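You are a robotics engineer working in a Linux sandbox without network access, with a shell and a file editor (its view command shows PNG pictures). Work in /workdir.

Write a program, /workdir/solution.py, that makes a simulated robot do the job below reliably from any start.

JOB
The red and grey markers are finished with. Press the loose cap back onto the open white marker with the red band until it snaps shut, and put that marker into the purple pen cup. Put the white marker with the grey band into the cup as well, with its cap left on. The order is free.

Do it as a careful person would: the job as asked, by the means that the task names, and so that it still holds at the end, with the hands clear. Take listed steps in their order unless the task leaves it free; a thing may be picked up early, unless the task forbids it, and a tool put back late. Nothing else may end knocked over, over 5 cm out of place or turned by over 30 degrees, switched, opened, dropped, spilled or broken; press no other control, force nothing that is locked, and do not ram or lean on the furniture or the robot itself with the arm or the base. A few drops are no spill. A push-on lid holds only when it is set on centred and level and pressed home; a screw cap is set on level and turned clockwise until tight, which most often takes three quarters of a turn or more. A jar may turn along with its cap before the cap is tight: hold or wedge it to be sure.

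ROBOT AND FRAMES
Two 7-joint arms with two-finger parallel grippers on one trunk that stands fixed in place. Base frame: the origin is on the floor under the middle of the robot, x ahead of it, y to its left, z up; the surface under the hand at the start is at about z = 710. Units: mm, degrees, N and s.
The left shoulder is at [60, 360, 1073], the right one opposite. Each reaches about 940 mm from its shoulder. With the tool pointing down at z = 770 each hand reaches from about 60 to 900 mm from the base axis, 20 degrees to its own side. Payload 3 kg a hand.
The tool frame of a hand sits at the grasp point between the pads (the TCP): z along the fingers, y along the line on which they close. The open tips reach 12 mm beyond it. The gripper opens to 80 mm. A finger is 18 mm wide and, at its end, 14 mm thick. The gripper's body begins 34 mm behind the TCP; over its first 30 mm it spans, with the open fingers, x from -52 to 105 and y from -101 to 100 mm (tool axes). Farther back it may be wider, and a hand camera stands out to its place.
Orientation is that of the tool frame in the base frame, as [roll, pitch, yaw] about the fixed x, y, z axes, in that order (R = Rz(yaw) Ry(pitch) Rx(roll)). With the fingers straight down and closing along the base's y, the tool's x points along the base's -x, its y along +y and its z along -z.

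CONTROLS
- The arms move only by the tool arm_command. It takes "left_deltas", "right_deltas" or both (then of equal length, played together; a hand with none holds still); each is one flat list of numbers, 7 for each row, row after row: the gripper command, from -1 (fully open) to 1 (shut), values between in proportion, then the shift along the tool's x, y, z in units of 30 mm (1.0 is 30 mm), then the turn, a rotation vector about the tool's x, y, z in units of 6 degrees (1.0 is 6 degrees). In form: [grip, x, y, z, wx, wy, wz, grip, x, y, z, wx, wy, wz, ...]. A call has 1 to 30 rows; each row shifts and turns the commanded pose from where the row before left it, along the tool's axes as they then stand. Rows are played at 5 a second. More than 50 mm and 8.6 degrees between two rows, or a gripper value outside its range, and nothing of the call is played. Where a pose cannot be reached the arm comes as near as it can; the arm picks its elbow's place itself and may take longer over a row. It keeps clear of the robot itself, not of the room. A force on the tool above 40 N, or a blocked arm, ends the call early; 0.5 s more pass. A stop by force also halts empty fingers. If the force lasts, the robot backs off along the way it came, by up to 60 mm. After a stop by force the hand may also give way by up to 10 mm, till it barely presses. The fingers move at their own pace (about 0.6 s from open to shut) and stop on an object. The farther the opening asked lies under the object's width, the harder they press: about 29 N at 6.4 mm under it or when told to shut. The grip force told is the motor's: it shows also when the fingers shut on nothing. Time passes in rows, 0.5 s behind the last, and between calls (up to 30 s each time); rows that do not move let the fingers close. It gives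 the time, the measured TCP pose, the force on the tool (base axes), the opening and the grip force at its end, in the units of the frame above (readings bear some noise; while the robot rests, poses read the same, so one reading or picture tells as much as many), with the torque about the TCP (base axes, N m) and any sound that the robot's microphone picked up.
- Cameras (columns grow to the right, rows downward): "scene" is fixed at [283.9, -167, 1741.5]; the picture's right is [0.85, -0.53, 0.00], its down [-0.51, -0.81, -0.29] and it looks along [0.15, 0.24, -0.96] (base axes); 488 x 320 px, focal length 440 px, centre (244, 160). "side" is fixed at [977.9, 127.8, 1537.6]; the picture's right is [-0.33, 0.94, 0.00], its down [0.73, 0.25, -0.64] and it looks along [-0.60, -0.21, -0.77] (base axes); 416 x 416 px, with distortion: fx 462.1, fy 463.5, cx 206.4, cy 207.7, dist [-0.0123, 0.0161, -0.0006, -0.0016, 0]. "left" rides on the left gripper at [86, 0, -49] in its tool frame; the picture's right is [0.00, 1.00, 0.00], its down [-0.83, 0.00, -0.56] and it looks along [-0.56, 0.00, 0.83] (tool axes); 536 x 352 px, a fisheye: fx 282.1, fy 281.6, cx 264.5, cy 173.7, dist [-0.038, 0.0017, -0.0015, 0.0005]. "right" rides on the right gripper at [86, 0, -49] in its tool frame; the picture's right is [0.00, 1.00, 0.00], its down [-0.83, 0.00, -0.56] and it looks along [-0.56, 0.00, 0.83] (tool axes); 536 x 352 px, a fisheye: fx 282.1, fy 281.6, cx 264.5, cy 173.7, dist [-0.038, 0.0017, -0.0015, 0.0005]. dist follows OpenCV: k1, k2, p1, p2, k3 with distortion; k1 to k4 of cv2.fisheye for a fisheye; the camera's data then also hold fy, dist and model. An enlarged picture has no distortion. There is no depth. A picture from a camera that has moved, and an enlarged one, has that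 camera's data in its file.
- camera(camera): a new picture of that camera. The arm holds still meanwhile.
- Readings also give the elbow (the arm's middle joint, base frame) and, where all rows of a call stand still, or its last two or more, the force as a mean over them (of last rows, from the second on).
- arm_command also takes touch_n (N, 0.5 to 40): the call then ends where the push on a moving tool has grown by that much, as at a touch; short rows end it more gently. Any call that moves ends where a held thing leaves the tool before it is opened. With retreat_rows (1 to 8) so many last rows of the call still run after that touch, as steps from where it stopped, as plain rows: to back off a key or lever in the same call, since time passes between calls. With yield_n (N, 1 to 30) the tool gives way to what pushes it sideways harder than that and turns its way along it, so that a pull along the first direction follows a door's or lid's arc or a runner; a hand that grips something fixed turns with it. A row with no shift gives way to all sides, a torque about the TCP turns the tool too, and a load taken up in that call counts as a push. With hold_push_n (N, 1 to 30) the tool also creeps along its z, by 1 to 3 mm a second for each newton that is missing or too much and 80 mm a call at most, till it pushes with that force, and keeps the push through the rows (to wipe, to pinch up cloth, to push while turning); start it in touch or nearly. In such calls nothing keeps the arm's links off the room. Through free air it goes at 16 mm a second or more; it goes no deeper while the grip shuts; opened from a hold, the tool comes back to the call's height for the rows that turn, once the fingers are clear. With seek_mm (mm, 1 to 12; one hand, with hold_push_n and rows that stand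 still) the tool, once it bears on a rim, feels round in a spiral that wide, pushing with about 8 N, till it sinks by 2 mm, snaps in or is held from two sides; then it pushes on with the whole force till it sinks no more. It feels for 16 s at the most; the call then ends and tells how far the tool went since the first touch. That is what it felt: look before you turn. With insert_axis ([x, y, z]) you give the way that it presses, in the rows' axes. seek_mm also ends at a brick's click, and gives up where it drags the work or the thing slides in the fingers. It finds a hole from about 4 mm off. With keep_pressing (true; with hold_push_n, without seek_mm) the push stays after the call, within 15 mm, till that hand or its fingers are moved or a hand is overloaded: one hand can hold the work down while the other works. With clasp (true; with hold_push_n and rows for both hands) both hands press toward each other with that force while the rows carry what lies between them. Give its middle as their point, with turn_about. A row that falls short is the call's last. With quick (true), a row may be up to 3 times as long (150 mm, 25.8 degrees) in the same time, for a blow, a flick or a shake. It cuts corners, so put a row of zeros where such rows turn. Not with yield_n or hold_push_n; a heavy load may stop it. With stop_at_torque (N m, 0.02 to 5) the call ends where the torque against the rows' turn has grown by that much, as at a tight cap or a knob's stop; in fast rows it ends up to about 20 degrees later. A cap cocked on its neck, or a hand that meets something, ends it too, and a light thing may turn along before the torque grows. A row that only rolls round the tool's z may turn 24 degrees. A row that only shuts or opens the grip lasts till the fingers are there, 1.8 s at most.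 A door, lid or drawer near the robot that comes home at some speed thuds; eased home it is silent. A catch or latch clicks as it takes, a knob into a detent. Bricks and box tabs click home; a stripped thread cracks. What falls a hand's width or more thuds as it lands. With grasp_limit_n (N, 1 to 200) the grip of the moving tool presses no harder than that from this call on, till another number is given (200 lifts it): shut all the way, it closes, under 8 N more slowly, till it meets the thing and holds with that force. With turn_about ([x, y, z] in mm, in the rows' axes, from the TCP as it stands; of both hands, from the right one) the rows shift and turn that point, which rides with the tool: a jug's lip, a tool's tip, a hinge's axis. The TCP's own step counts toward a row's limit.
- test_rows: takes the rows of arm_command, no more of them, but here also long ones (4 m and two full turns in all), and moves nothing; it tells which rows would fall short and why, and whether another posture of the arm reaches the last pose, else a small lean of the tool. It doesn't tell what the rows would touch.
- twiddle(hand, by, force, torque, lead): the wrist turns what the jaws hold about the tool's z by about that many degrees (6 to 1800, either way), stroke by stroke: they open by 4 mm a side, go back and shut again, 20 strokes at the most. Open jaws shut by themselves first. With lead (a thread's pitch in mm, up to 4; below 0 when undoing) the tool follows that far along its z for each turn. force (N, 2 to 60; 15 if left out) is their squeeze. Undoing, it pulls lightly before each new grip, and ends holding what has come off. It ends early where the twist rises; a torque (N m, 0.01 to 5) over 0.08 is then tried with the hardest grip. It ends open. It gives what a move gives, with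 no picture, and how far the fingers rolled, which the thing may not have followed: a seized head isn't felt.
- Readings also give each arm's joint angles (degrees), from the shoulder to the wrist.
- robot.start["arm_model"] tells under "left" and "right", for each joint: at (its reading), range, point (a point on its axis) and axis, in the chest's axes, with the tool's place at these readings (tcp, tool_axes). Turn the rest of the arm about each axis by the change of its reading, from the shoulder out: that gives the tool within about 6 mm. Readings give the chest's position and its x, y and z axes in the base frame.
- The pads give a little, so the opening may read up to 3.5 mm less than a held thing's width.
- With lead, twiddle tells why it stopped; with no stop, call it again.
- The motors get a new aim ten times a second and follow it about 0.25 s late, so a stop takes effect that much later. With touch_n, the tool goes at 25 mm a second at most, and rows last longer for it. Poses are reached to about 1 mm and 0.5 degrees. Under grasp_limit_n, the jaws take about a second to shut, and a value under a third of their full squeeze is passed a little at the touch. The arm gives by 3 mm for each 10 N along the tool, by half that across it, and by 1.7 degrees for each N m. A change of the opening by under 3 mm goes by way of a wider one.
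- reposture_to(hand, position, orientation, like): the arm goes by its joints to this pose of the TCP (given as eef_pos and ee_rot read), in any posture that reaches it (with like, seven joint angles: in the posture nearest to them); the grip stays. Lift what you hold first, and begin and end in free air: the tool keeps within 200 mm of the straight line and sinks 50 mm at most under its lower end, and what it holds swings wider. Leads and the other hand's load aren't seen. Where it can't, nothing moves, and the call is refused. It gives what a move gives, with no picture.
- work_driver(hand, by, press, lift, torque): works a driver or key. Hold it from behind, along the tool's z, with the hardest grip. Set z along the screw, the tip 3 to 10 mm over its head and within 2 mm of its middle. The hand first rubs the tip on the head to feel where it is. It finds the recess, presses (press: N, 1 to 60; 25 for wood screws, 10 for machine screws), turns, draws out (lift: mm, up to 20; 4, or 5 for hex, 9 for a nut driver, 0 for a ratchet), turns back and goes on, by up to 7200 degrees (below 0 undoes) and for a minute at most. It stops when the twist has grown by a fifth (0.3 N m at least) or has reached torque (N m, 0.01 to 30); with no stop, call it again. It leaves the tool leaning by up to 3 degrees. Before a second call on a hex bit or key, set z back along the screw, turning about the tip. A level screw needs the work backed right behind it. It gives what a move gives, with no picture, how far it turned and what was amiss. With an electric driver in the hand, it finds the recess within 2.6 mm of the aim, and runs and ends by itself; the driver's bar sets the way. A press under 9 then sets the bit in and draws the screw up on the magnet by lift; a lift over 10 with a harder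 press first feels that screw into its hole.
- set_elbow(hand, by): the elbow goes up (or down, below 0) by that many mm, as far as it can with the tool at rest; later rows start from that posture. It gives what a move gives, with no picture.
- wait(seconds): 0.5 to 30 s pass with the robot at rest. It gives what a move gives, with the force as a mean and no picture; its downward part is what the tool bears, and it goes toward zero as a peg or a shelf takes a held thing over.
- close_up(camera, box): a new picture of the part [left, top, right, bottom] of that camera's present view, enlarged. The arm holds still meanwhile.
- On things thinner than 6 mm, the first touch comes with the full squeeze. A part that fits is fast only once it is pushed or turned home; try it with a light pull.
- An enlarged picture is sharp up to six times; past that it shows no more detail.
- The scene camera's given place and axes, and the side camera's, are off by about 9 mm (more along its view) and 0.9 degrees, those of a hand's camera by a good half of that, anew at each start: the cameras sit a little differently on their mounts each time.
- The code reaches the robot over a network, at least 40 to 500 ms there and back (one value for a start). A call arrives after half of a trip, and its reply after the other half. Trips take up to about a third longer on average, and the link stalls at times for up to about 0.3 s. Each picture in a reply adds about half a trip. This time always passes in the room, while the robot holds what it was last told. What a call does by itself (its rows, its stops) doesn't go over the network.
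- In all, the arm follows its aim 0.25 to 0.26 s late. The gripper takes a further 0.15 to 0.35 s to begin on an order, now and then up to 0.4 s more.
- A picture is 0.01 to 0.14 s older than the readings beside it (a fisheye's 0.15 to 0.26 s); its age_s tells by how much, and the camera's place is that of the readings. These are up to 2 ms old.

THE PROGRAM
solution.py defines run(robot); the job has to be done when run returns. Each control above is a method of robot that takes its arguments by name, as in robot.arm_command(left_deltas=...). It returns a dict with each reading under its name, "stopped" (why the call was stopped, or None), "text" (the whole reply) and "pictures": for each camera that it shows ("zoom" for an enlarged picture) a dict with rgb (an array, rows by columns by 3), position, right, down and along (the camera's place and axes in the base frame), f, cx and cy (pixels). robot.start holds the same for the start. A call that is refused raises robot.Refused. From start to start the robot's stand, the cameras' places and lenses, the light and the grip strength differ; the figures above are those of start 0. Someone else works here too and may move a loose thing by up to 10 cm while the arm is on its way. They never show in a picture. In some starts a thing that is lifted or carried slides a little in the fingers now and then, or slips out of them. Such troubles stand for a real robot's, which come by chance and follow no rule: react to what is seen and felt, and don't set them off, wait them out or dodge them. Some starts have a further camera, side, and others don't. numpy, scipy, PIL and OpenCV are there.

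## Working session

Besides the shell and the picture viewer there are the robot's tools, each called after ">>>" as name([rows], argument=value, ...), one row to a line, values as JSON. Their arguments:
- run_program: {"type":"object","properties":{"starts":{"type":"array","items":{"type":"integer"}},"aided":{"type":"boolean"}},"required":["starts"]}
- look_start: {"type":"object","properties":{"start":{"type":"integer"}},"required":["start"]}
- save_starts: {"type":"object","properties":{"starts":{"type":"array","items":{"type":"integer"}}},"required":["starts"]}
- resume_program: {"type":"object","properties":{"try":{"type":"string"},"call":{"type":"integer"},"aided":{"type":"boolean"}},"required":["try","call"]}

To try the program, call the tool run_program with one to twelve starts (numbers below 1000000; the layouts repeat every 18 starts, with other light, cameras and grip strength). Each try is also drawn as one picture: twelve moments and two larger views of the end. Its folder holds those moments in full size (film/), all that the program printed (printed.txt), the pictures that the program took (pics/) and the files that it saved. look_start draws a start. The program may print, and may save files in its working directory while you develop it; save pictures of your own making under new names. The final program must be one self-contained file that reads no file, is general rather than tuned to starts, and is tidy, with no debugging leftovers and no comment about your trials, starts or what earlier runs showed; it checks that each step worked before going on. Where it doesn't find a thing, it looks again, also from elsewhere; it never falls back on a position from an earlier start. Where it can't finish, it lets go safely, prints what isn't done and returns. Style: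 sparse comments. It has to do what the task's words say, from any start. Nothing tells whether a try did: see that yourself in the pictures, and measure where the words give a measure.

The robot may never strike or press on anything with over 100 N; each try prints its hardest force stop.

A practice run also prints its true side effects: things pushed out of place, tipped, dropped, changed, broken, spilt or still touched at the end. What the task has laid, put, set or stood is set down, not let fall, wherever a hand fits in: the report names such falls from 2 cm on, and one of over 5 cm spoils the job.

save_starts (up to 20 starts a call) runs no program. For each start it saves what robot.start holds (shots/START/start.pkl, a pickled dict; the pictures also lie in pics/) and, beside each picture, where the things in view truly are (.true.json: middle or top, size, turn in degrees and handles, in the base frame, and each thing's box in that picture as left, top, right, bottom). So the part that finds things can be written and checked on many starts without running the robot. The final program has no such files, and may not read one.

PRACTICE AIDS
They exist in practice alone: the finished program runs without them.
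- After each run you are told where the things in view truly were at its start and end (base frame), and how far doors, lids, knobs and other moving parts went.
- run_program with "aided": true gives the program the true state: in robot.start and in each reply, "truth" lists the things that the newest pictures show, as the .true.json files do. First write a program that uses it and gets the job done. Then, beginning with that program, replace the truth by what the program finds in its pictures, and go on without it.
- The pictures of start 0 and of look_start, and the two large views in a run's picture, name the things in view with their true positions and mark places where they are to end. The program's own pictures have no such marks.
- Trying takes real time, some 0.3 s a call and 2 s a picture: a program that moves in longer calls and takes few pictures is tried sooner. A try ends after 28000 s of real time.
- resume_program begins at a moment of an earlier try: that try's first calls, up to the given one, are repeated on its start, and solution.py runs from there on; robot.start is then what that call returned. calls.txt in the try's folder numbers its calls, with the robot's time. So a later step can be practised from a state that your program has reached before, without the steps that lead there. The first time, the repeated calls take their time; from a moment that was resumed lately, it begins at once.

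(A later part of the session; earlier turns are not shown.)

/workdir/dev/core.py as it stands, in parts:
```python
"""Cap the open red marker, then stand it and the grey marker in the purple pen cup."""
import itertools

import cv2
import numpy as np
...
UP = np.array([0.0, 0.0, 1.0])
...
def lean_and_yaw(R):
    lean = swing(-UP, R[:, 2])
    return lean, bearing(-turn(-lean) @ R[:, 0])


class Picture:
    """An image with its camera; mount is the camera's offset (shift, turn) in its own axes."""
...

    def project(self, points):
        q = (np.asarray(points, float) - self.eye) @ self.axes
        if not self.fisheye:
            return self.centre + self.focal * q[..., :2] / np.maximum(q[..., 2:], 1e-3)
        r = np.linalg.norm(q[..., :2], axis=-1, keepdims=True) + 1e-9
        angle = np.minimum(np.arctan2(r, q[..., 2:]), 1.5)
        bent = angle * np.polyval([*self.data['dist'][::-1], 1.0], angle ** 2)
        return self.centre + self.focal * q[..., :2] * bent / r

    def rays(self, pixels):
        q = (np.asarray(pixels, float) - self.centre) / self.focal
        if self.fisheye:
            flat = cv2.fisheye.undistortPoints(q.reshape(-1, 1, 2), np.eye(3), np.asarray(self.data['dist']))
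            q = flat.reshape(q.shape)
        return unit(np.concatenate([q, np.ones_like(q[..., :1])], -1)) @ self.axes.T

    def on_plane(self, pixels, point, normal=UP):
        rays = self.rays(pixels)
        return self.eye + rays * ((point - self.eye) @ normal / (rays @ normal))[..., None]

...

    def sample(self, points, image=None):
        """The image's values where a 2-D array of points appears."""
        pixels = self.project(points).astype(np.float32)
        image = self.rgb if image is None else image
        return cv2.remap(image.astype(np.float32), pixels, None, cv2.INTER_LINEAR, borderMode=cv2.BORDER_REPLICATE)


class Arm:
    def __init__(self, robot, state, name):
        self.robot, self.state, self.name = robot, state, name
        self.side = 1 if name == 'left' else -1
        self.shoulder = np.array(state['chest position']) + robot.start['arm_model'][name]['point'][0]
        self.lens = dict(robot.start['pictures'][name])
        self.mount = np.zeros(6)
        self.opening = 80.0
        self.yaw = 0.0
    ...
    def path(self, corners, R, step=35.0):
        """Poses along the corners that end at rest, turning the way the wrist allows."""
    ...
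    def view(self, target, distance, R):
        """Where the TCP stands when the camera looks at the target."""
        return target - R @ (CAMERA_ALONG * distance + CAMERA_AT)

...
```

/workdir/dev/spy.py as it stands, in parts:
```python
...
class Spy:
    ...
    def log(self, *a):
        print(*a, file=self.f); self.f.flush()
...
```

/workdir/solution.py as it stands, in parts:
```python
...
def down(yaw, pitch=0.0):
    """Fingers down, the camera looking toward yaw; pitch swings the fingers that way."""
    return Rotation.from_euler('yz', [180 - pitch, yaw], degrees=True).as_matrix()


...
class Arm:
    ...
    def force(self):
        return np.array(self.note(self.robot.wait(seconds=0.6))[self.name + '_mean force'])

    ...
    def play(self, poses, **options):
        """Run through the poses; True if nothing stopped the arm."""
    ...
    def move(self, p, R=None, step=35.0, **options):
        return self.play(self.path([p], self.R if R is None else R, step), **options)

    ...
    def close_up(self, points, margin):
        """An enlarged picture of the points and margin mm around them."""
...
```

```bash
cd /workdir; cat > dev/show.py <<'E'
import sys,pickle,cv2,numpy as np
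# show.py out cols width run:n run:n ...
out,cols,w=sys.argv[1],int(sys.argv[2]),int(sys.argv[3]); ims=[]; C={}
for a in sys.argv[4:]:
    r,ns=a.split(':')
    if r not in C: C={r:pickle.load(open(f'/workdir/runs/{r}/shots.pkl','rb'))}
    for n in ns.split(','):
        s=[x for x in C[r] if x['n']==int(n)][0]
        im=s['rgb'][...,::-1]; k=w/max(im.shape[:2]); im=cv2.resize(im,None,fx=k,fy=k,interpolation=cv2.INTER_AREA)
        t=np.zeros((w,w,3),np.uint8); t[:im.shape[0],:im.shape[1]]=im[:w,:w]
        cv2.putText(t,f'{r[4:]}:{n}',(3,14),0,0.45,(0,255,255),1); ims.append(t)
while len(ims)%cols: ims.append(ims[0]*0)
cv2.imwrite('/workdir/v/'+out,np.vstack([np.hstack(ims[i:i+cols]) for i in range(0,len(ims),cols)]))
E
python3 - <<'E'
import pickle,numpy as np,glob
st=pickle.load(open('/workdir/shots/0/start.pkl','rb'))
m=st['arm_model']['right']
for k,v in m.items(): print(k,np.round(v,3).tolist())
S=pickle.load(open('/workdir/runs/009_start14/shots.pkl','rb'))
print([(s['n'],s['tag'][:14]) for s in S if s['n']>26])
for d in sorted(glob.glob('/workdir/runs/009*')):
    S=pickle.load(open(d+'/shots.pkl','rb')); seen={}
    for x in S:
        for t in x['truth'] or []:
            c=np.array(t['centre'])
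            if c[2]<765 and 'cap' not in t['name'][4:] or t['name']=='red marker cap' and c[2]<727:
                if t['name'] in seen and np.linalg.norm(seen[t['name']]-c)>15: print(d[-7:],x['n'],t['name'],seen[t['name']].round(),c.round())
                seen[t['name']]=c
E
python3 dev/show.py a.png 4 400 009_start14:3,4,5,18,31,33,44,46
```

```text
at [6.16, 0.27, 4.6, 125.79, -0.03, 53.94, 10.79]
range [[-164.0, 164.0], [-99.0, 99.0], [-164.0, 164.0], [6.0, 174.0], [-164.0, 164.0], [-33.0, 179.0], [-209.0, 119.0]]
point [[60.0, -360.0, 0.0], [60.0, -360.0, 0.0], [61.5, -359.8, 316.0], [142.5, -344.4, 315.6], [495.2, -277.3, 156.3], [495.2, -277.3, 156.3], [581.6, -260.9, 49.3]]
axis [[0.0, 0.0, 1.0], [-0.107, 0.994, 0.0], [0.005, 0.0, 1.0], [-0.187, 0.982, 0.0], [0.794, 0.151, -0.589], [-0.187, 0.982, 0.0], [0.0, 0.0, -1.0]]Traceback (most recent call last):
  File "<stdin>", line 4, in <module>
    return _wrapfunc(a, 'round', decimals=decimals, out=out)
    return _wrapit(obj, method, *args, **kwds)
    result = getattr(arr, method)(*args, **kwds)
numpy._core._exceptions._UFuncOutputCastingError: Cannot cast ufunc 'multiply' output from dtype('float64') to dtype('bool') with casting rule 'same_kind'
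```

```bash
cd /workdir; python3 - <<'E'
import pickle,numpy as np,glob
st=pickle.load(open('/workdir/shots/0/start.pkl','rb'))
m=st['arm_model']['right']
for k,v in m.items():
    if k not in('at','range','point','axis'): print(k,v)
print(st['arm_model']['left']['range'], st['arm_model']['left']['at'])
S=pickle.load(open('/workdir/runs/009_start14/shots.pkl','rb'))
print([(s['n'],s['tag'][:14]) for s in S if s['n']>26])
for d in sorted(glob.glob('/workdir/runs/009*')):
    S=pickle.load(open(d+'/shots.pkl','rb')); seen={}
    for x in S:
        for t in x['truth'] or []:
            c=np.array(t['centre'])
            if c[2]<765 and 'cap' not in t['name'][4:] or t['name']=='red marker cap' and c[2]<727:
                if t['name'] in seen and np.linalg.norm(seen[t['name']]-c)>15: print(d[-7:],x['n'],t['name'],seen[t['name']].round(),c.round())
                seen[t['name']]=c
E
python3 dev/show.py a.png 4 400 009_start14:3,4,5,18,31,33,38,44
```

```text
slides [False, False, False, False, False, False, False]
tcp [581.6, -260.9, -50.7]
tool_axes [[-1.0, 0.0002, 0.0], [0.0002, 1.0, 0.0], [0.0, 0.0, -1.0]]
[[-164.0, 164.0], [-99.0, 99.0], [-164.0, 164.0], [6.0, 174.0], [-164.0, 164.0], [-33.0, 179.0], [-209.0, 119.0]] [6.0, -10.77, 5.67, 138.01, 1.33, 52.72, 10.75]
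[(31, 'picture<pick<j'), (33, 'picture<pick<j'), (38, 'picture<pick<j'), (44, 'close_up<job<r'), (46, 'close_up<job<r'), (50, 'close_up<job<r'), (53, 'close_up<job<r'), (55, 'picture<stage<'), (59, 'close_up<job<r'), (63, 'close_up<job<r'), (69, 'close_up<letgo'), (70, 'close_up<letgo'), (73, 'close_up<inser'), (82, 'close_up<cupv<'), (84, 'close_up<cupv<'), (86, 'close_up<cupv<'), (88, 'close_up<cupv<'), (90, 'close_up<cupv<'), (95, 'picture<pick<j'), (97, 'picture<pick<j'), (102, 'picture<pick<j'), (105, 'picture<stage<'), (109, 'close_up<job<r'), (114, 'close_up<letgo'), (115, 'close_up<letgo'), (118, 'close_up<inser'), (127, 'close_up<job<r')]
start13 105 grey marker [330. -34. 716.] [625. -66. 716.]
start16 44 red marker [ 681. -181.  716.] [ 660. -187.  716.]
start20 126 grey marker [330. -84. 716.] [386. 151. 716.]
start21 33 red marker [681. -81. 716.] [ 600. -140.  716.]
start23 60 red marker cap [620. -71. 725.] [808.  45. 715.]
start23 88 red marker [ 681. -181.  716.] [ 620. -399.  716.]
start24 33 red marker [681. -81. 716.] [740. -97. 716.]
```

View /workdir/v/a.png

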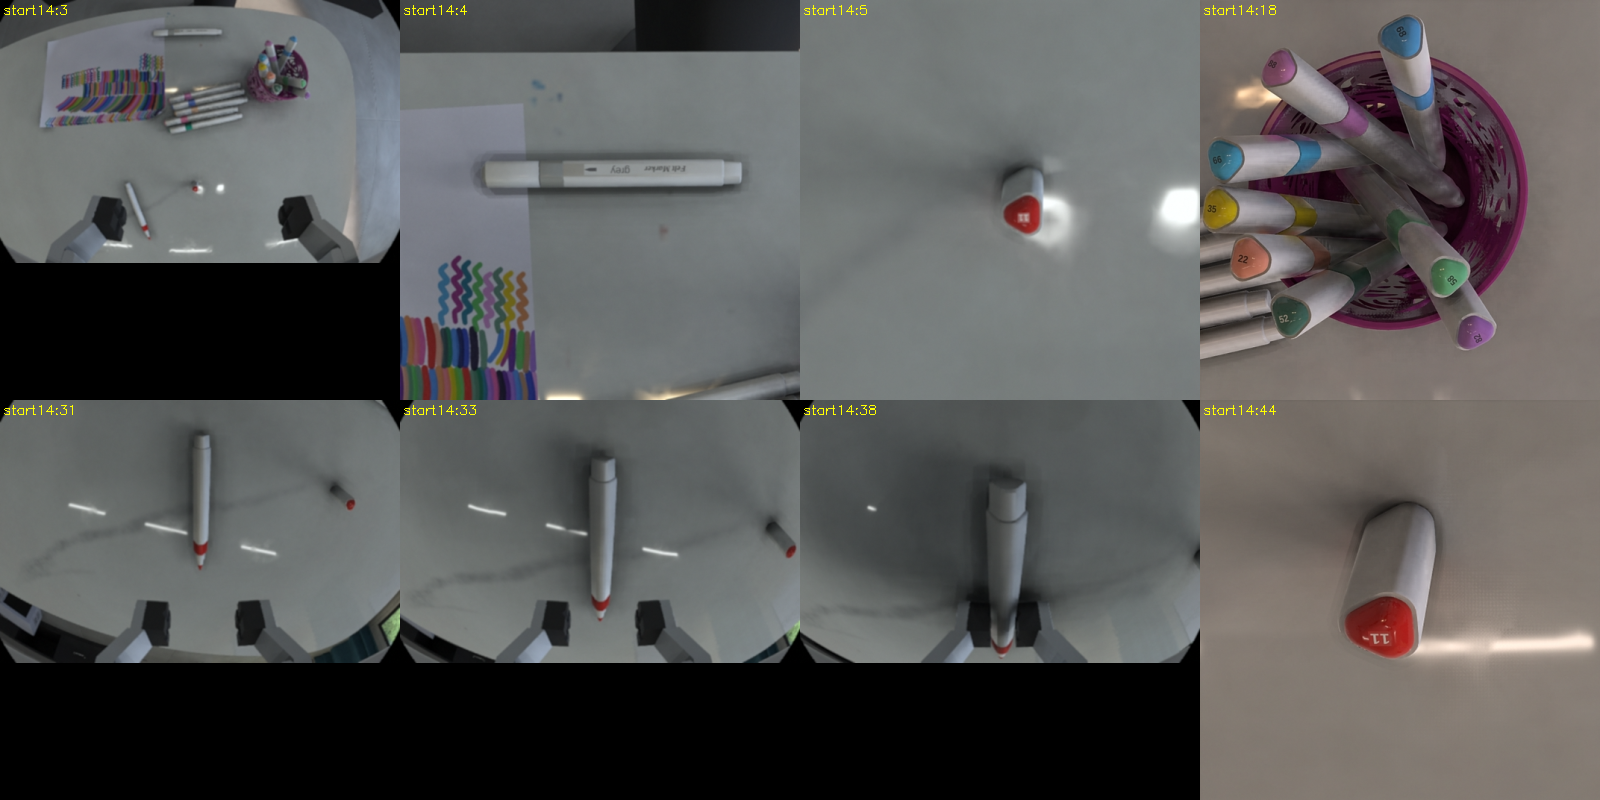

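```bash
cd /workdir; python3 dev/show.py a.png 4 400 009_start14:50,53,59,63,69,70,109,114; python3 - <<'E'
import re,glob,numpy as np
for d in sorted(glob.glob('/workdir/runs/009*')):
    T={}
    for l in open(d+'/log.txt'):
        m=re.match(r'\s+INHAND (\w) (.*) \[(.*)\] tilt (.*)',l)
        if m: T.setdefault((m[1],m[2]),[]).append([float(x) for x in m[3].split(',')])
    print(d[-2:],' '.join(f"{k[0]}{k[1][0]}{'c' if 'cap' in k[1] else ''}:{np.ptp(np.array(v),axis=0)[[0,2]].round(1).tolist()}" for k,v in T.items() if len(v)>1 and k!=('r','red marker cap') and k!=('l','red marker')))
E
```

```text
13 lrc:[1.5, 2.0]
14 rr:[0.4, 0.9] lrc:[0.8, 0.8] lg:[0.4, 0.2] lgc:[0.3, 0.8] rg:[0.7, 0.1] rgc:[0.1, 0.1]
15 rr:[0.6, 0.8] lrc:[0.2, 0.5] lg:[1.0, 0.1] lgc:[1.0, 0.6] rg:[0.2, 0.6] rgc:[0.1, 0.1]
16 lrc:[1.0, 1.5] lg:[0.3, 0.2] lgc:[0.9, 0.2] rg:[0.5, 0.9] rgc:[0.1, 0.7]
17 lrc:[0.7, 2.8] lg:[0.4, 0.4] lgc:[0.8, 1.0] rg:[0.8, 0.2] rgc:[0.1, 0.2]
18 rr:[0.9, 0.5] lrc:[0.9, 1.4] lg:[0.1, 0.1] lgc:[0.7, 0.9] rg:[0.9, 0.3] rgc:[0.2, 0.1]
19 rr:[1.1, 0.6] lrc:[0.7, 0.7] lg:[0.5, 0.6] lgc:[0.7, 0.4] rg:[0.7, 1.0] rgc:[0.0, 1.1]
20 rr:[0.4, 0.6] lrc:[1.0, 0.8] lg:[0.7, 0.5] lgc:[0.1, 0.2] rg:[0.1, 0.2] rgc:[0.1, 0.1]
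21 rr:[0.6, 0.3] lrc:[1.2, 0.4] lg:[0.6, 0.2] lgc:[1.2, 0.3] rg:[0.4, 0.0] rgc:[0.2, 0.4]
22 rr:[0.4, 0.6] lrc:[0.9, 0.9] lg:[0.5, 0.7] lgc:[0.7, 0.7] rg:[0.3, 0.0] rgc:[0.7, 0.9]
23 rr:[0.9, 0.9] lg:[0.3, 2.1] lgc:[0.4, 1.5] rg:[0.2, 0.2] rgc:[0.0, 0.9]
24 rr:[0.6, 0.3] lrc:[0.9, 1.5] lg:[1.2, 1.0] lgc:[1.5, 0.4] rg:[0.0, 0.1] rgc:[0.9, 0.4]
```

View /workdir/v/a.png

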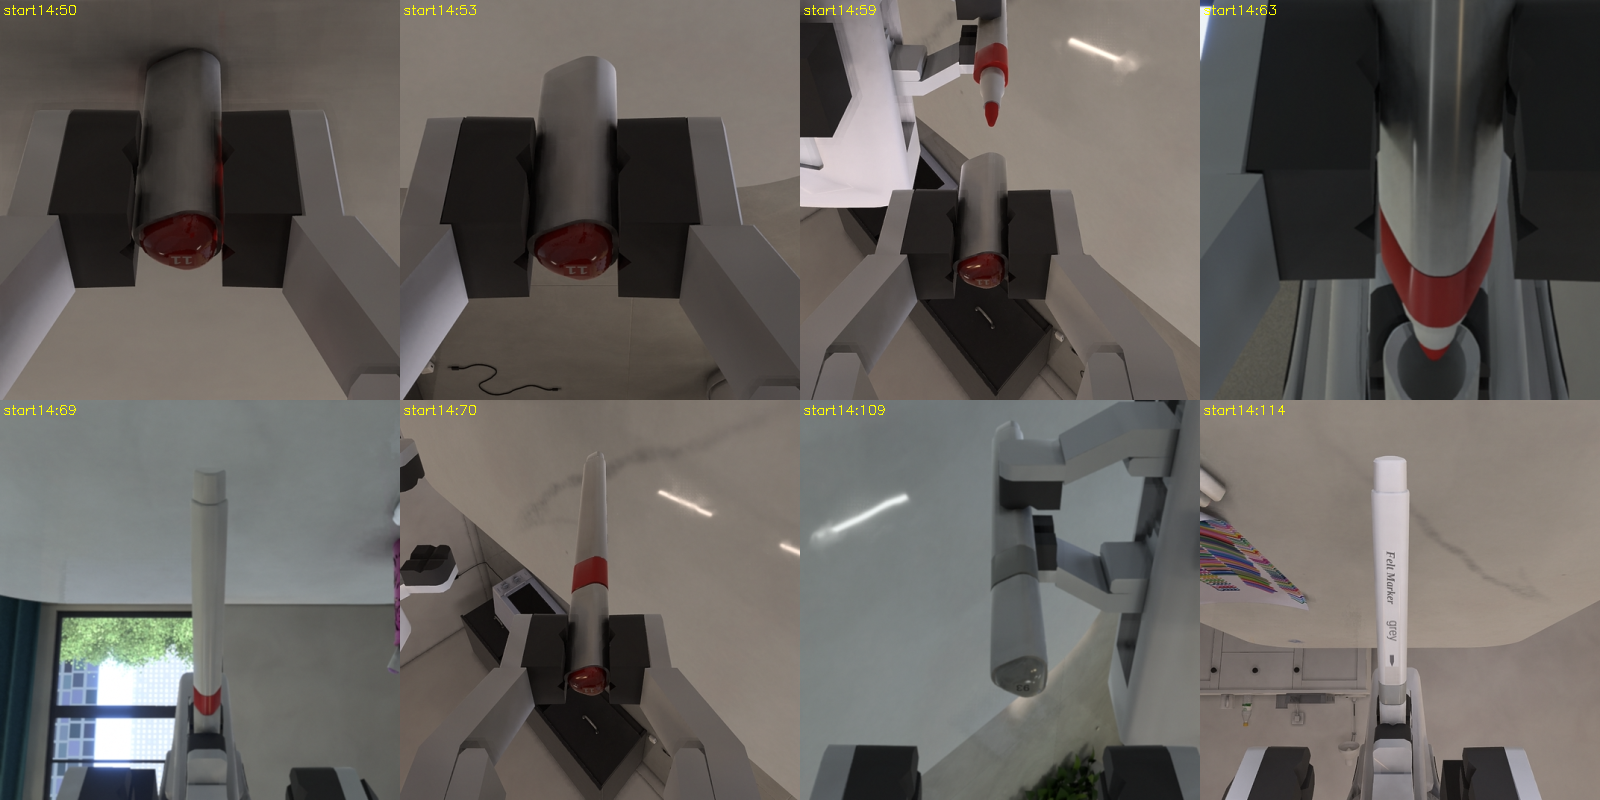

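```bash
cd /workdir; cat dev/cal0.py; grep -n "test_rows" -A6 dev/p*.py | head -40; grep -rh "would fall short\|would be\|all rows" runs/00[2-6]*/printed.txt | head -5 | cut -c1-400
```

```text
import pickle, numpy as np, cv2, time
from scipy.spatial.transform import Rotation as Rot
from scipy.optimize import least_squares
S=[s for s in pickle.load(open('runs/003_start0/shots.pkl','rb')) if s['tag']=='calz']
for s in S:
    p,R=s['tool']; C=np.array([s['right'],s['down'],s['along']]).T
    print(R.T@(s['position']-p), np.round(R.T@C,4).ravel(), s['f'])
sift=cv2.SIFT_create(1500, contrastThreshold=0.02)
F=[]
for s in S:
    g=cv2.cvtColor(s['rgb'],cv2.COLOR_RGB2GRAY)
    k,d=sift.detectAndCompute(g,None); F.append((np.array([q.pt for q in k]),d)); print(len(k))
def rays(s,uv): 
    d=np.c_[(uv[:,0]-s['cx'])/s['f'],(uv[:,1]-s['cy'])/s['f'],np.ones(len(uv))]; return d/np.linalg.norm(d,axis=1)[:,None]
def cam(s,x):
    C=np.array([s['right'],s['down'],s['along']]).T
    return s['position']+C@x[:3], C@Rot.from_rotvec(x[3:6]).as_matrix()
def ground(s,uv,x,z=710):
    c,C=cam(s,x); d=rays(s,uv)@C.T; return c+d*((z-c[2])/d[:,2])[:,None]
M=[]
for i in range(len(S)):
    for j in range(i):
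        m=cv2.BFMatcher().knnMatch(F[i][1],F[j][1],k=2)
        m=np.array([(a.queryIdx,a.trainIdx) for a,b in m if a.distance<0.75*b.distance])
        a,b=F[i][0][m[:,0]],F[j][0][m[:,1]]
        dd=ground(S[i],a,np.zeros(6))-ground(S[j],b,np.zeros(6))
        ok=np.linalg.norm(dd-np.median(dd,0),axis=1)<4
        print(i,j,len(m),ok.sum(),np.median(dd,0))
        M.append((i,j,a[ok],b[ok]))
def res(x,off,fs=False):
    r=[]
    for i,j,a,b in M:
        k=1+x[6] if fs else 1
        ci,Ci=cam(S[i],x); cj,Cj=cam(S[j],x)
        di=(rays(S[i],a+off)*[1,1,k])@Ci.T; dj=(rays(S[j],b+off)*[1,1,k])@Cj.T
        n=np.cross(di,dj); n/=np.linalg.norm(n,axis=1)[:,None]
        r.append(n@(ci-cj))
    return r
for off in (0,0.5):
  for fs in (0,1):
    o=least_squares(lambda x:np.concatenate(res(x,off,fs)),np.zeros(7),loss='soft_l1',f_scale=0.2,x_scale=[5,5,5,.01,.01,.01,.01])
    print(off,np.round(o.x[:3],2),np.round(np.degrees(o.x[3:6]),3),o.x[6],o.cost,[ (round(np.median(r),2),round(np.std(r),2)) for r in res(o.x,off,fs)])
    print(np.round(np.median(ground(S[0],M[0][3],o.x),0),1))
    Z=[]
    for i,j,a,b in M:
        ci,Ci=cam(S[i],o.x); cj,Cj=cam(S[j],o.x)
        di=rays(S[i],a+off)@Ci.T; dj=rays(S[j],b+off)@Cj.T
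        n=np.cross(di,dj); t=np.einsum('ij,ij->i',np.cross(cj-ci,dj),n)/(n*n).sum(1)
        Z.append(np.percentile((ci+di*t[:,None])[:,2],[20,50]).round(1))
    print(Z)
dev/p3.py:27:    print(robot.test_rows(left_deltas=[1, 0, 0, -3, 0, 0, 0, 1, -30, 0, 0, 0, 0, 0]))
{'stopped': None, 'text': 'left hand would fall short: row 2 (row 2: the arm is stretched; short by 679.0 mm and 0.0 degrees; no clear posture reaches the last pose from here)', 'left hand would fall short': 'row 2 (row 2: the arm is stretched; short by 679.0 mm and 0.0 degrees; no clear posture reaches the last pose from here)', 'truth': [{'name': 'red marker', 'centre': [681.0, -81.0, 716.0], 's
```

```bash
cd /workdir; python3 - <<'E'
s=open('dev/core.py').read()
s=s.replace("import itertools\n","import itertools\nfrom functools import cached_property\n")
s=s.replace('''    def project(self, points):''','''    @cached_property
    def logs(self):
        return np.log(cv2.GaussianBlur(self.rgb.astype(np.float32), (0, 0), 0.7 if self.fisheye else 1.2) + 10)

    def project(self, points):''')
s=s.replace('''    def sample(self, points, image=None):
        """The image's values where a 2-D array of points appears."""
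        pixels = self.project(points).astype(np.float32)
        image = self.rgb if image is None else image
        return cv2.remap(image.astype(np.float32), pixels, None, cv2.INTER_LINEAR, borderMode=cv2.BORDER_REPLICATE)
''','''    def sample(self, points, image=None):
        """The image's values, by default the log colours, where a 2-D array of points appears."""
        pixels = self.project(points).astype(np.float32)
        image = self.logs if image is None else image
        return np.concatenate([cv2.remap(image, pixels[i:i + 30000], None, cv2.INTER_LINEAR,
                                         borderMode=cv2.BORDER_REPLICATE) for i in range(0, len(pixels), 30000)])
''')
i=s.index('class Arm:')
open('dev/a_head.py','w').write(s[:i].rstrip()+'\n')
open('dev/c_arm.py','w').write('\n\n'+s[i:])
E
cat > dev/b1_cal.py <<'E'


def meeting(eye_a, rays_a, eye_b, rays_b):
    """Where pairs of rays pass closest, and by how much they miss each other."""
    normal = np.cross(rays_a, rays_b)
    size = np.linalg.norm(normal, axis=-1) + 1e-9
    along = (np.cross(eye_b - eye_a, rays_b) * normal).sum(-1) / size ** 2
    return eye_a + rays_a * along[..., None], normal @ (eye_b - eye_a) / size


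def fit_mounts(views, table):
    """Both hand cameras' offsets and the table's height, from (hand, picture) views of one patch."""
    sift = cv2.SIFT_create(1200, contrastThreshold=0.015)
    features = [sift.detectAndCompute(cv2.cvtColor(view.rgb, cv2.COLOR_RGB2GRAY), None) for _, view in views]
    pairs = []
    for i, j in itertools.combinations(range(len(views)), 2):
        if min(len(features[i][0]), len(features[j][0])) < 20:
            continue
        found = cv2.BFMatcher().knnMatch(features[i][1], features[j][1], k=2)
        both = np.array([[features[i][0][m.queryIdx].pt, features[j][0][m.trainIdx].pt]
                         for m, second in found if m.distance < 0.75 * second.distance])
        if len(both) > 15:
            shift = views[i][1].on_plane(both[:, 0], UP * table) - views[j][1].on_plane(both[:, 1], UP * table)
            both = both[np.linalg.norm(shift - np.median(shift, axis=0), axis=1) < 5.0]
        if len(both) > 15:
            pairs.append((i, j, both))
    if len(pairs) < len(views) + 1:
        return None

    def crossings(x):
        cameras = [Picture(view.data, x.reshape(2, 6)[hand]) for hand, view in views]
        met = [meeting(cameras[i].eye, cameras[i].rays(both[:, 0]), cameras[j].eye, cameras[j].rays(both[:, 1]))
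               for i, j, both in pairs]
        return np.concatenate([m[0] for m in met]), np.concatenate([m[1] for m in met])

    spread = np.tile([5.0, 5.0, 5.0, 0.01, 0.01, 0.01], 2)
    fit = least_squares(lambda x: np.r_[crossings(x)[1], 0.3 * x / spread], np.zeros(12),
                        loss='soft_l1', f_scale=0.2, x_scale=spread)
    points, misses = crossings(fit.x)
    if np.median(abs(misses)) > 0.5:
        return None
    return fit.x.reshape(2, 6), np.percentile(points[abs(misses) < 0.5, 2], 25)
E
cat > dev/data.py <<'E'
import pickle, glob, numpy as np, os, time
G={}
exec(''.join(open('/workdir/dev/'+f).read() for f in ['a_head.py']+sorted(os.path.basename(p) for p in glob.glob('/workdir/dev/b[0-9]_*.py'))),globals())
RUNS=['008_start11']+[f'009_start{i}' for i in range(13,25)]
def load(r): return pickle.load(open(f'/workdir/runs/{r}/shots.pkl','rb'))
def mounts(r):
    f=f'/workdir/runs/{r}/mounts.pkl'
    if not os.path.exists(f):
        S=load(r); V=[(int(s['cam']=='right'),Picture(s)) for s in S if s['tag'].startswith('close_up<cal')]
        pickle.dump(fit_mounts(V,710.),open(f,'wb'))
    m,z=pickle.load(open(f,'rb')); return {'left':m[0],'right':m[1],'z':z}
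def truth(s,name):
    for t in s['truth'] or []:
        if t['name']==name: return np.array(t['centre'],float)
E
cd dev; python3 - <<'E'
from data import *
for r in RUNS:
    t=time.time(); m=mounts(r); print(r[-2:],m['left'][:3].round(1),np.degrees(m['left'][3:]).round(2),m['right'][:3].round(1),np.degrees(m['right'][3:]).round(2),round(m['z'],2),round(time.time()-t,1))
E
```

```text
11 [-4.3 -0.  12.5] [ 0.67  0.46 -0.25] [-3.8 -2.2  7.7] [ 0.11 -0.41 -0.37] 709.48 9.5
13 [ 2.   1.8 -5.1] [-0.15  0.01  0.15] [ 2.9  1.6 -3. ] [ 0.09  0.29 -0.51] 710.46 4.3
14 [3.5 3.9 1.5] [-0.25 -0.01  0.31] [-2.2 -1.1  2.7] [ 0.1  -0.25  0.22] 710.98 7.3
15 [-0.6  0.9 -3.9] [-0.42  0.37  0.12] [  0.4  -4.6 -10.9] [-0.47 -0.07 -0.26] 709.94 6.2
16 [-1.  -1.9  9. ] [-0.29 -0.3   0.13] [ 0.9  4.1 -0.5] [-0.14 -0.15  0.69] 709.77 4.8
17 [ 5.7  0.5 -3.9] [-0.04 -0.08  0.61] [ 0.   2.6 -1.6] [ 0.34 -0.35  0.38] 710.6 4.1
18 [ 1.  -3.1  3.5] [-0.92 -0.29  0.12] [-0.7 -2.3 -2. ] [0.24 0.34 0.36] 708.68 3.9
19 [-0.6  0.7 -5.8] [ 0.53 -0.13  0.52] [2.3 1.1 5.6] [ 0.03 -0.04  0.44] 709.83 2.6
20 [-0.8 -4.1  3.2] [-0.26 -0.49 -0.05] [-1.1 -3.4  0.8] [-0.13  0.08  0.43] 710.05 3.4
21 [-5.2  1.5  3.3] [ 1.36  0.41 -0.22] [-4.7 -6.1 -0.2] [-0.21 -0.04 -0.42] 710.35 3.5
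22 [ 0.6  1.6 19.7] [1.25 0.58 0.95] [ 4.7 -5.7  2.4] [-0.09 -0.32  0.4 ] 709.15 3.7
23 [ 0.6  4.3 -1.5] [-0.03  0.19  0.19] [ 2.  -3.4  6.8] [-0.02  0.45  0.26] 710.28 5.1
24 [ 6.   6.1 -4.8] [ 0.09 -0.96  1.95] [-0.2 -1.3  1.6] [-0.06 -0.97  1.74] 709.66 4.5
```

```bash
cd /workdir/dev; cat > t1.py <<'E'
from data import *
def blobs(p):
    red=p.logs[...,0]-p.logs[...,1:].max(-1)
    n,lab,st,cen=cv2.connectedComponentsWithStats((red>0.5).astype(np.uint8))
    return [(st[i,4],cen[i]) for i in range(1,n)]
for r in RUNS:
    S=load(r); m=mounts(r); dy=round((truth(S[0],'red marker')[1]+81)/50)*50
    out=[]
    for s in S:
        if s['tag'].startswith('close_up<job') and s['n']<50 and s['n']!=4:
            p=Picture(s,m[s['cam']]); c=np.array([620,29+dy,740.]); px=p.project(c)
            b=min(blobs(p),key=lambda b:np.linalg.norm(b[1]-px)/np.sqrt(b[0]))
            out.append(s['cam'][0]+str((p.on_plane(b[1],c)-c)[:2].round(1)))
    print(r[-2:],*out)
E
python3 t1.py
```

```text
11 r[-3.9 -0. ] l[-1.7  0.7] l[-4.5 -1. ]
13 r[-1.1  1.6] l[-2.2  1.6] l[-2.4  1.6]
14 r[-0.6  1.2] l[-0.3  2.4] l[-1.   1.5]
15 r[-0.   2.1] l[-1.8  0.6] l[-2.1  1.4]
16 r[-2.   0.8] l[-3.6  2. ] l[-5.3  1.2]
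17 r[-1.2  1.2] l[-3.   1.7] l[-3.9  1.1]
18 r[-2.4 -1.2] l[-6.1  2.4] l[-8.2  1.2]
19 r[-2.5 -1.3] l[-1.6  1.3] l[-3.3 -0.7]
20 r[-2.8  2.1] l[-2.6  2.9] l[-4.1  1.8]
21 r[-2.5 -0.3] l[ 1.7 -1.8] l[ 0.6 -2.9]
22 r[-2.8 -1.2] l[-2.7  1.9] l[-5.   0.3]
23 r[-1.2  1.7] l[-1.7  1.7] l[-1.9  1.5]
24 r[ 0.8 -5. ] l[-1.1  4.1] l[-1.3  3.4]
```

```bash
cd /workdir/dev; cat > t2.py <<'E'
from data import *
import sys
src=open('b1_cal.py').read().replace("    if np.median(abs(misses)) > 0.5:","""    k=0
    for i,j,b in pairs:
        m=misses[k:k+len(b)]; z=points[k:k+len(b),2]; k+=len(b); print(f'{i}{j} n{len(b)} m{np.median(m):.2f} s{1.48*np.median(abs(m-np.median(m))):.2f} z{np.percentile(z,25):.1f}',end=' | ')
    J=fit.jac; C=np.linalg.inv(J.T@J)*0.15**2; sd=np.sqrt(np.diag(C)); print('\\n sd',sd[:3].round(2),np.degrees(sd[3:6]).round(2),sd[6:9].round(2),np.degrees(sd[9:]).round(2))
    if np.median(abs(misses)) > 0.5:""")
exec(src)
for r in ['009_start18','009_start24','009_start22','009_start14']:
    S=load(r); C=[s for s in S if s['tag'].startswith('close_up<cal')]
    for s in C:
        p,R,w=s['poses'][s['cam']]; A=np.array([s['right'],s['down'],s['along']]).T
        print(s['cam'][0],p.round(),round(lean_and_yaw(R)[1]),(R.T@(s['position']-p)).round(2),round(s['age_s'],2),end='; ')
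    print()
    fit_mounts([(int(s['cam']=='right'),Picture(s)) for s in C],710.)
E
python3 t2.py
```

```text
r [ 429. -104.  884.] -60 [ 8.674e+01 -4.000e-02 -4.905e+01] 0.23; r [ 500. -131.  826.] 0 [ 86.3    0.78 -48.86] 0.24; r [ 437. -174.  881.] 80 [ 85.76   0.18 -49.27] 0.24; l [ 405. -116.  911.] -20 [ 8.665e+01  7.000e-02 -4.839e+01] 0.24; l [ 443. -146.  877.] -100 [ 85.44  -0.96 -48.54] 0.23; 
01 n583 m-0.06 s0.11 z709.0 | 02 n474 m0.11 s0.14 z709.2 | 03 n743 m-0.16 s0.23 z708.0 | 04 n686 m-0.22 s0.21 z707.8 | 12 n616 m0.10 s0.08 z709.4 | 13 n586 m0.14 s0.17 z708.5 | 14 n730 m-0.03 s0.14 z710.6 | 23 n537 m0.44 s0.21 z709.1 | 24 n609 m-0.05 s0.13 z709.7 | 34 n633 m-0.27 s0.19 z707.7 | 
 sd [0.06 0.06 0.12] [0.01 0.01 0.03] [0.04 0.05 0.1 ] [0.01 0.01 0.03]
r [ 429. -103.  884.] -60 [ 85.49   0.55 -49.13] 0.23; r [ 500. -131.  825.] 0 [ 8.590e+01  1.000e-02 -4.946e+01] 0.24; r [ 438. -174.  881.] 80 [ 85.37   0.17 -48.73] 0.22; l [ 404. -114.  911.] -20 [ 86.24   1.26 -48.73] 0.21; l [ 442. -146.  877.] -100 [ 86.88  -0.09 -47.98] 0.24; 
01 n566 m-0.02 s0.16 z709.8 | 02 n447 m-0.17 s0.26 z710.0 | 03 n641 m0.02 s0.14 z710.4 | 04 n626 m0.12 s0.14 z711.3 | 12 n605 m-0.08 s0.24 z709.5 | 13 n559 m-0.22 s0.30 z710.1 | 14 n654 m0.11 s0.29 z705.7 | 23 n508 m-0.41 s0.28 z709.7 | 24 n512 m0.14 s0.14 z709.1 | 34 n631 m0.14 s0.28 z710.9 | 
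 sd [0.07 0.07 0.14] [0.02 0.01 0.04] [0.05 0.06 0.12] [0.02 0.01 0.04]
r [ 431. -153.  884.] -60 [ 8.616e+01 -1.000e-02 -4.888e+01] 0.19; r [ 501. -180.  826.] 0 [ 8.651e+01  8.000e-02 -4.886e+01] 0.19; r [ 437. -224.  881.] 80 [ 86.01   0.35 -49.26] 0.19; l [ 403. -165.  910.] -20 [ 86.    -0.81 -48.74] 0.2; l [ 419. -177.  898.] -50 [ 85.96  -0.68 -48.73] 0.22; 
01 n596 m0.01 s0.16 z709.0 | 02 n489 m-0.02 s0.15 z709.2 | 03 n271 m0.09 s0.22 z709.7 | 04 n276 m-0.09 s0.21 z709.3 | 12 n603 m-0.01 s0.15 z709.2 | 13 n176 m-0.12 s0.17 z709.3 | 14 n228 m-0.05 s0.19 z708.8 | 23 n194 m-0.18 s0.20 z709.0 | 24 n219 m0.02 s0.23 z708.9 | 34 n535 m0.07 s0.11 z709.6 | 
 sd [0.12 0.15 0.14] [0.03 0.03 0.03] [0.05 0.06 0.12] [0.01 0.01 0.03]
r [ 430. -200.  883.] -60 [ 85.6   -0.09 -48.98] 0.17; r [ 500. -231.  827.] 0 [ 8.589e+01  5.000e-02 -4.941e+01] 0.18; r [ 437. -275.  880.] 80 [ 85.91  -0.75 -49.04] 0.17; l [ 410. -195.  914.] -19 [ 86.13   0.38 -49.09] 0.2; l [ 410. -196.  914.] -20 [ 85.99   0.69 -48.71] 0.19; 
01 n557 m0.06 s0.15 z711.4 | 02 n455 m-0.03 s0.20 z711.2 | 03 n414 m0.16 s0.14 z710.3 | 04 n448 m-0.17 s0.17 z711.6 | 12 n612 m0.06 s0.14 z711.0 | 13 n387 m0.17 s0.13 z711.6 | 14 n423 m-0.10 s0.11 z711.0 | 23 n318 m-0.03 s0.18 z711.4 | 24 n324 m-0.03 s0.21 z710.8 | 34 n570 m0.36 s0.19 z518.1 | 
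 sd [0.13 0.13 0.17] [0.03 0.03 0.04] [0.05 0.05 0.13] [0.01 0.01 0.04]
```

```bash
cd /workdir; cat > dev/d2.py <<'E'

def job(robot):
    state = dict(robot.start)
    L, R = Arm(robot, state, 'left'), Arm(robot, state, 'right')
    T = {t['name']: np.array(t['centre'], float) for t in state['truth']}
    dy = np.array([0, T['pen cup'][1] - 161, 0])
    def park(a): a.play(a.path([a.p * [1, 1, 0] + [0, 0, 1000], [480, 520 * a.side, 1000], [480, 520 * a.side, 1000]], down(0)))
    def cal(a, views):
        tg = np.array([445, -130, 710.]) + dy
        for yaw, pitch, d in views:
            Q = down(yaw, pitch); a.move(a.view(tg, d, Q), Q); a.close_up(tg, d * 0.5); a.force(); a.close_up(tg, d * 0.5)
    def capv(a):
        c = np.array([620, 29, 725.]) + dy
        for h in (170, 80, 42):
            a.move(c + [0, 0, h], down(0)); a.force(); a.close_up(c, 30)
        a.move(c + [0, 0, 250], down(0))
    park(L)
    cal(R, [(-50, -5, 260), (10, -40, 200), (70, -5, 260), (140, -20, 220)]); capv(R)
    park(R)
    cal(L, [(-10, -10, 270), (-60, -30, 220), (-110, -5, 260), (-160, -20, 240)]); capv(L)
    park(L)
    for m in (1, -1):
        for H, K in ((R, L), (L, R)):
            QH = down(-70 * H.side, 90); QK = down(-70 * K.side, 90) if m == 1 else down(-70 * K.side + 180, -90)
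            if m == -1 and H is L: break
            H.move([620, 60 * H.side, 900], QH); K.move([620, 200 * K.side, 985], QK)
            H.move([620, -7 * K.side, 900], QH); K.move([620, 7 * K.side, 985], QK);  K.move([620, 7 * K.side, 958], QK)
            robot.log('POSE', np.round(H.R - QH, 2).tolist(), np.round(K.R - QK, 2).tolist(), state['left_elbow'], state['right_elbow'])
            K.move([620, 200 * K.side, 985], QK); H.move([620, 200 * H.side, 985], QH)
            park(H); park(K)
    r = robot.reposture_to(hand='left', position=[480, 520, 1000], orientation=[180, 0, 180], like=robot.start['left_joint angles'])
    robot.log(r['text'][:300], r['left_joint angles'], list(r.keys()))
    robot.log(robot.test_rows(left_deltas=[1, 0, 0, -3, 0, 0, 0]).keys())
E
cat dev/a_head.py dev/c_arm.py dev/spy.py dev/d2.py > solution.py
```

```text
(no output)
```

>>> run_program(starts=[18], aided=true)

```text
start 18: the program crashed; ended at 0 s after 0 calls; force stops 0; side effects: none; picture: runs/010_start18/film.png
truly, at the start (base frame, mm): red marker middle [681.0, -81.0, 716.0], turned -127.0 degrees; pen cup middle [432.0, 161.0, 759.0], turned -90.0 degrees; grey marker middle [330.0, 16.0, 716.0], turned -92.0 degrees; mint green marker cap middle [451.0, 173.0, 823.0], turned -139.0 degrees; lilac marker cap middle [465.0, 181.0, 820.0], turned -154.0 degrees; light blue marker cap middle [396.0, 167.0, 831.0], turned 27.0 degrees; pine green marker cap middle [463.0, 141.0, 826.0], turned 106.0 degrees; salmon marker cap middle [451.0, 130.0, 829.0], turned 79.0 degrees; yellow marker cap middle [438.0, 122.0, 825.0], turned 84.0 degrees; turquoise marker cap middle [423.0, 124.0, 825.0], turned 101.0 degrees; orchid pink marker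 cap middle [403.0, 137.0, 819.0], turned 62.0 degrees; light blue marker middle [407.0, 173.0, 777.0], turned 27.0 degrees; pine green marker middle [456.0, 159.0, 775.0], turned 106.0 degrees; lilac marker middle [443.0, 168.0, 772.0], turned -154.0 degrees; salmon marker middle [455.0, 144.0, 777.0], turned 79.0 degrees; mint green marker middle [435.0, 157.0, 774.0], turned -139.0 degrees
truly, at the end (base frame, mm): red marker middle [681.0, -81.0, 716.0], turned -127.0 degrees; pen cup middle [432.0, 161.0, 759.0], turned -90.0 degrees; grey marker middle [330.0, 16.0, 716.0], turned -92.0 degrees; mint green marker cap middle [451.0, 173.0, 823.0], turned -139.0 degrees; lilac marker cap middle [465.0, 181.0, 820.0], turned -154.0 degrees; light blue marker cap middle [396.0, 167.0, 831.0], turned 27.0 degrees; pine green marker cap middle [463.0, 141.0, 826.0], turned 106.0 degrees; salmon marker cap middle [451.0, 130.0, 829.0], turned 79.0 degrees; yellow marker cap middle [438.0, 122.0, 825.0], turned 84.0 degrees; turquoise marker cap middle [423.0, 124.0, 825.0], turned 101.0 degrees; orchid pink marker cap middle [403.0, 137.0, 819.0], turned 62.0 degrees; light blue marker middle [407.0, 173.0, 777.0], turned 27.0 degrees; pine green marker middle [456.0, 159.0, 775.0], turned 106.0 degrees; lilac marker middle [443.0, 168.0, 772.0], turned -154.0 degrees; salmon marker middle [455.0, 144.0, 777.0], turned 79.0 degrees; mint green marker middle [435.0, 157.0, 774.0], turned -139.0 degrees
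Traceback (most recent call last):
KeyError: 'run'
```

```bash
cd /workdir; head -8 dev/d1.py > dev/runwrap.py; tail -3 dev/runwrap.py; cat dev/a_head.py dev/c_arm.py dev/spy.py dev/runwrap.py dev/d2.py > solution.py; python3 -c "
import runpy; print('run' in runpy.run_path('solution.py'))"
```

```text
        import traceback; robot.log(traceback.format_exc()); print('EXC', e)
    robot.save()

True
```

>>> run_program(starts=[18], aided=true)

```text
start 18: the program ran to its end; ended at 192 s after 84 calls; force stops 0; side effects: none; picture: runs/011_start18/film.png
truly, at the start (base frame, mm): red marker middle [681.0, -81.0, 716.0], turned -127.0 degrees; pen cup middle [432.0, 161.0, 759.0], turned -90.0 degrees; grey marker middle [330.0, 16.0, 716.0], turned -92.0 degrees; mint green marker cap middle [451.0, 173.0, 823.0], turned -139.0 degrees; lilac marker cap middle [465.0, 181.0, 820.0], turned -154.0 degrees; light blue marker cap middle [396.0, 167.0, 831.0], turned 27.0 degrees; pine green marker cap middle [463.0, 141.0, 826.0], turned 106.0 degrees; salmon marker cap middle [451.0, 130.0, 829.0], turned 79.0 degrees; yellow marker cap middle [438.0, 122.0, 825.0], turned 84.0 degrees; turquoise marker cap middle [423.0, 124.0, 825.0], turned 101.0 degrees; orchid pink marker cap middle [403.0, 137.0, 819.0], turned 62.0 degrees; light blue marker middle [407.0, 173.0, 777.0], turned 27.0 degrees; pine green marker middle [456.0, 159.0, 775.0], turned 106.0 degrees; lilac marker middle [443.0, 168.0, 772.0], turned -154.0 degrees; salmon marker middle [455.0, 144.0, 777.0], turned 79.0 degrees; mint green marker middle [435.0, 157.0, 774.0], turned -139.0 degrees
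truly, at the end (base frame, mm): red marker middle [681.0, -81.0, 716.0], turned -127.0 degrees; pen cup middle [432.0, 161.0, 759.0], turned -90.0 degrees; grey marker middle [330.0, 16.0, 716.0], turned -92.0 degrees; lilac marker cap middle [465.0, 181.0, 820.0], turned -154.0 degrees; mint green marker cap middle [451.0, 173.0, 823.0], turned -139.0 degrees; light blue marker cap middle [396.0, 167.0, 831.0], turned 27.0 degrees; pine green marker cap middle [463.0, 141.0, 826.0], turned 106.0 degrees; light blue marker middle [407.0, 173.0, 777.0], turned 27.0 degrees; lilac marker middle [443.0, 168.0, 772.0], turned -154.0 degrees; salmon marker cap middle [451.0, 130.0, 829.0], turned 79.0 degrees; pine green marker middle [456.0, 159.0, 775.0], turned 106.0 degrees; orchid pink marker cap middle [403.0, 137.0, 819.0], turned 62.0 degrees; orchid pink marker middle [417.0, 161.0, 772.0], turned 62.0 degrees; mint green marker middle [435.0, 157.0, 774.0], turned -139.0 degrees; yellow marker cap middle [438.0, 122.0, 825.0], turned 84.0 degrees; turquoise marker cap middle [423.0, 124.0, 825.0], turned 101.0 degrees
truly, parts that move: table drawer slides from 0 (shut) to 300 (open) mm: 0 at the start, 0 to 0 on the way, 0 at the end
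```

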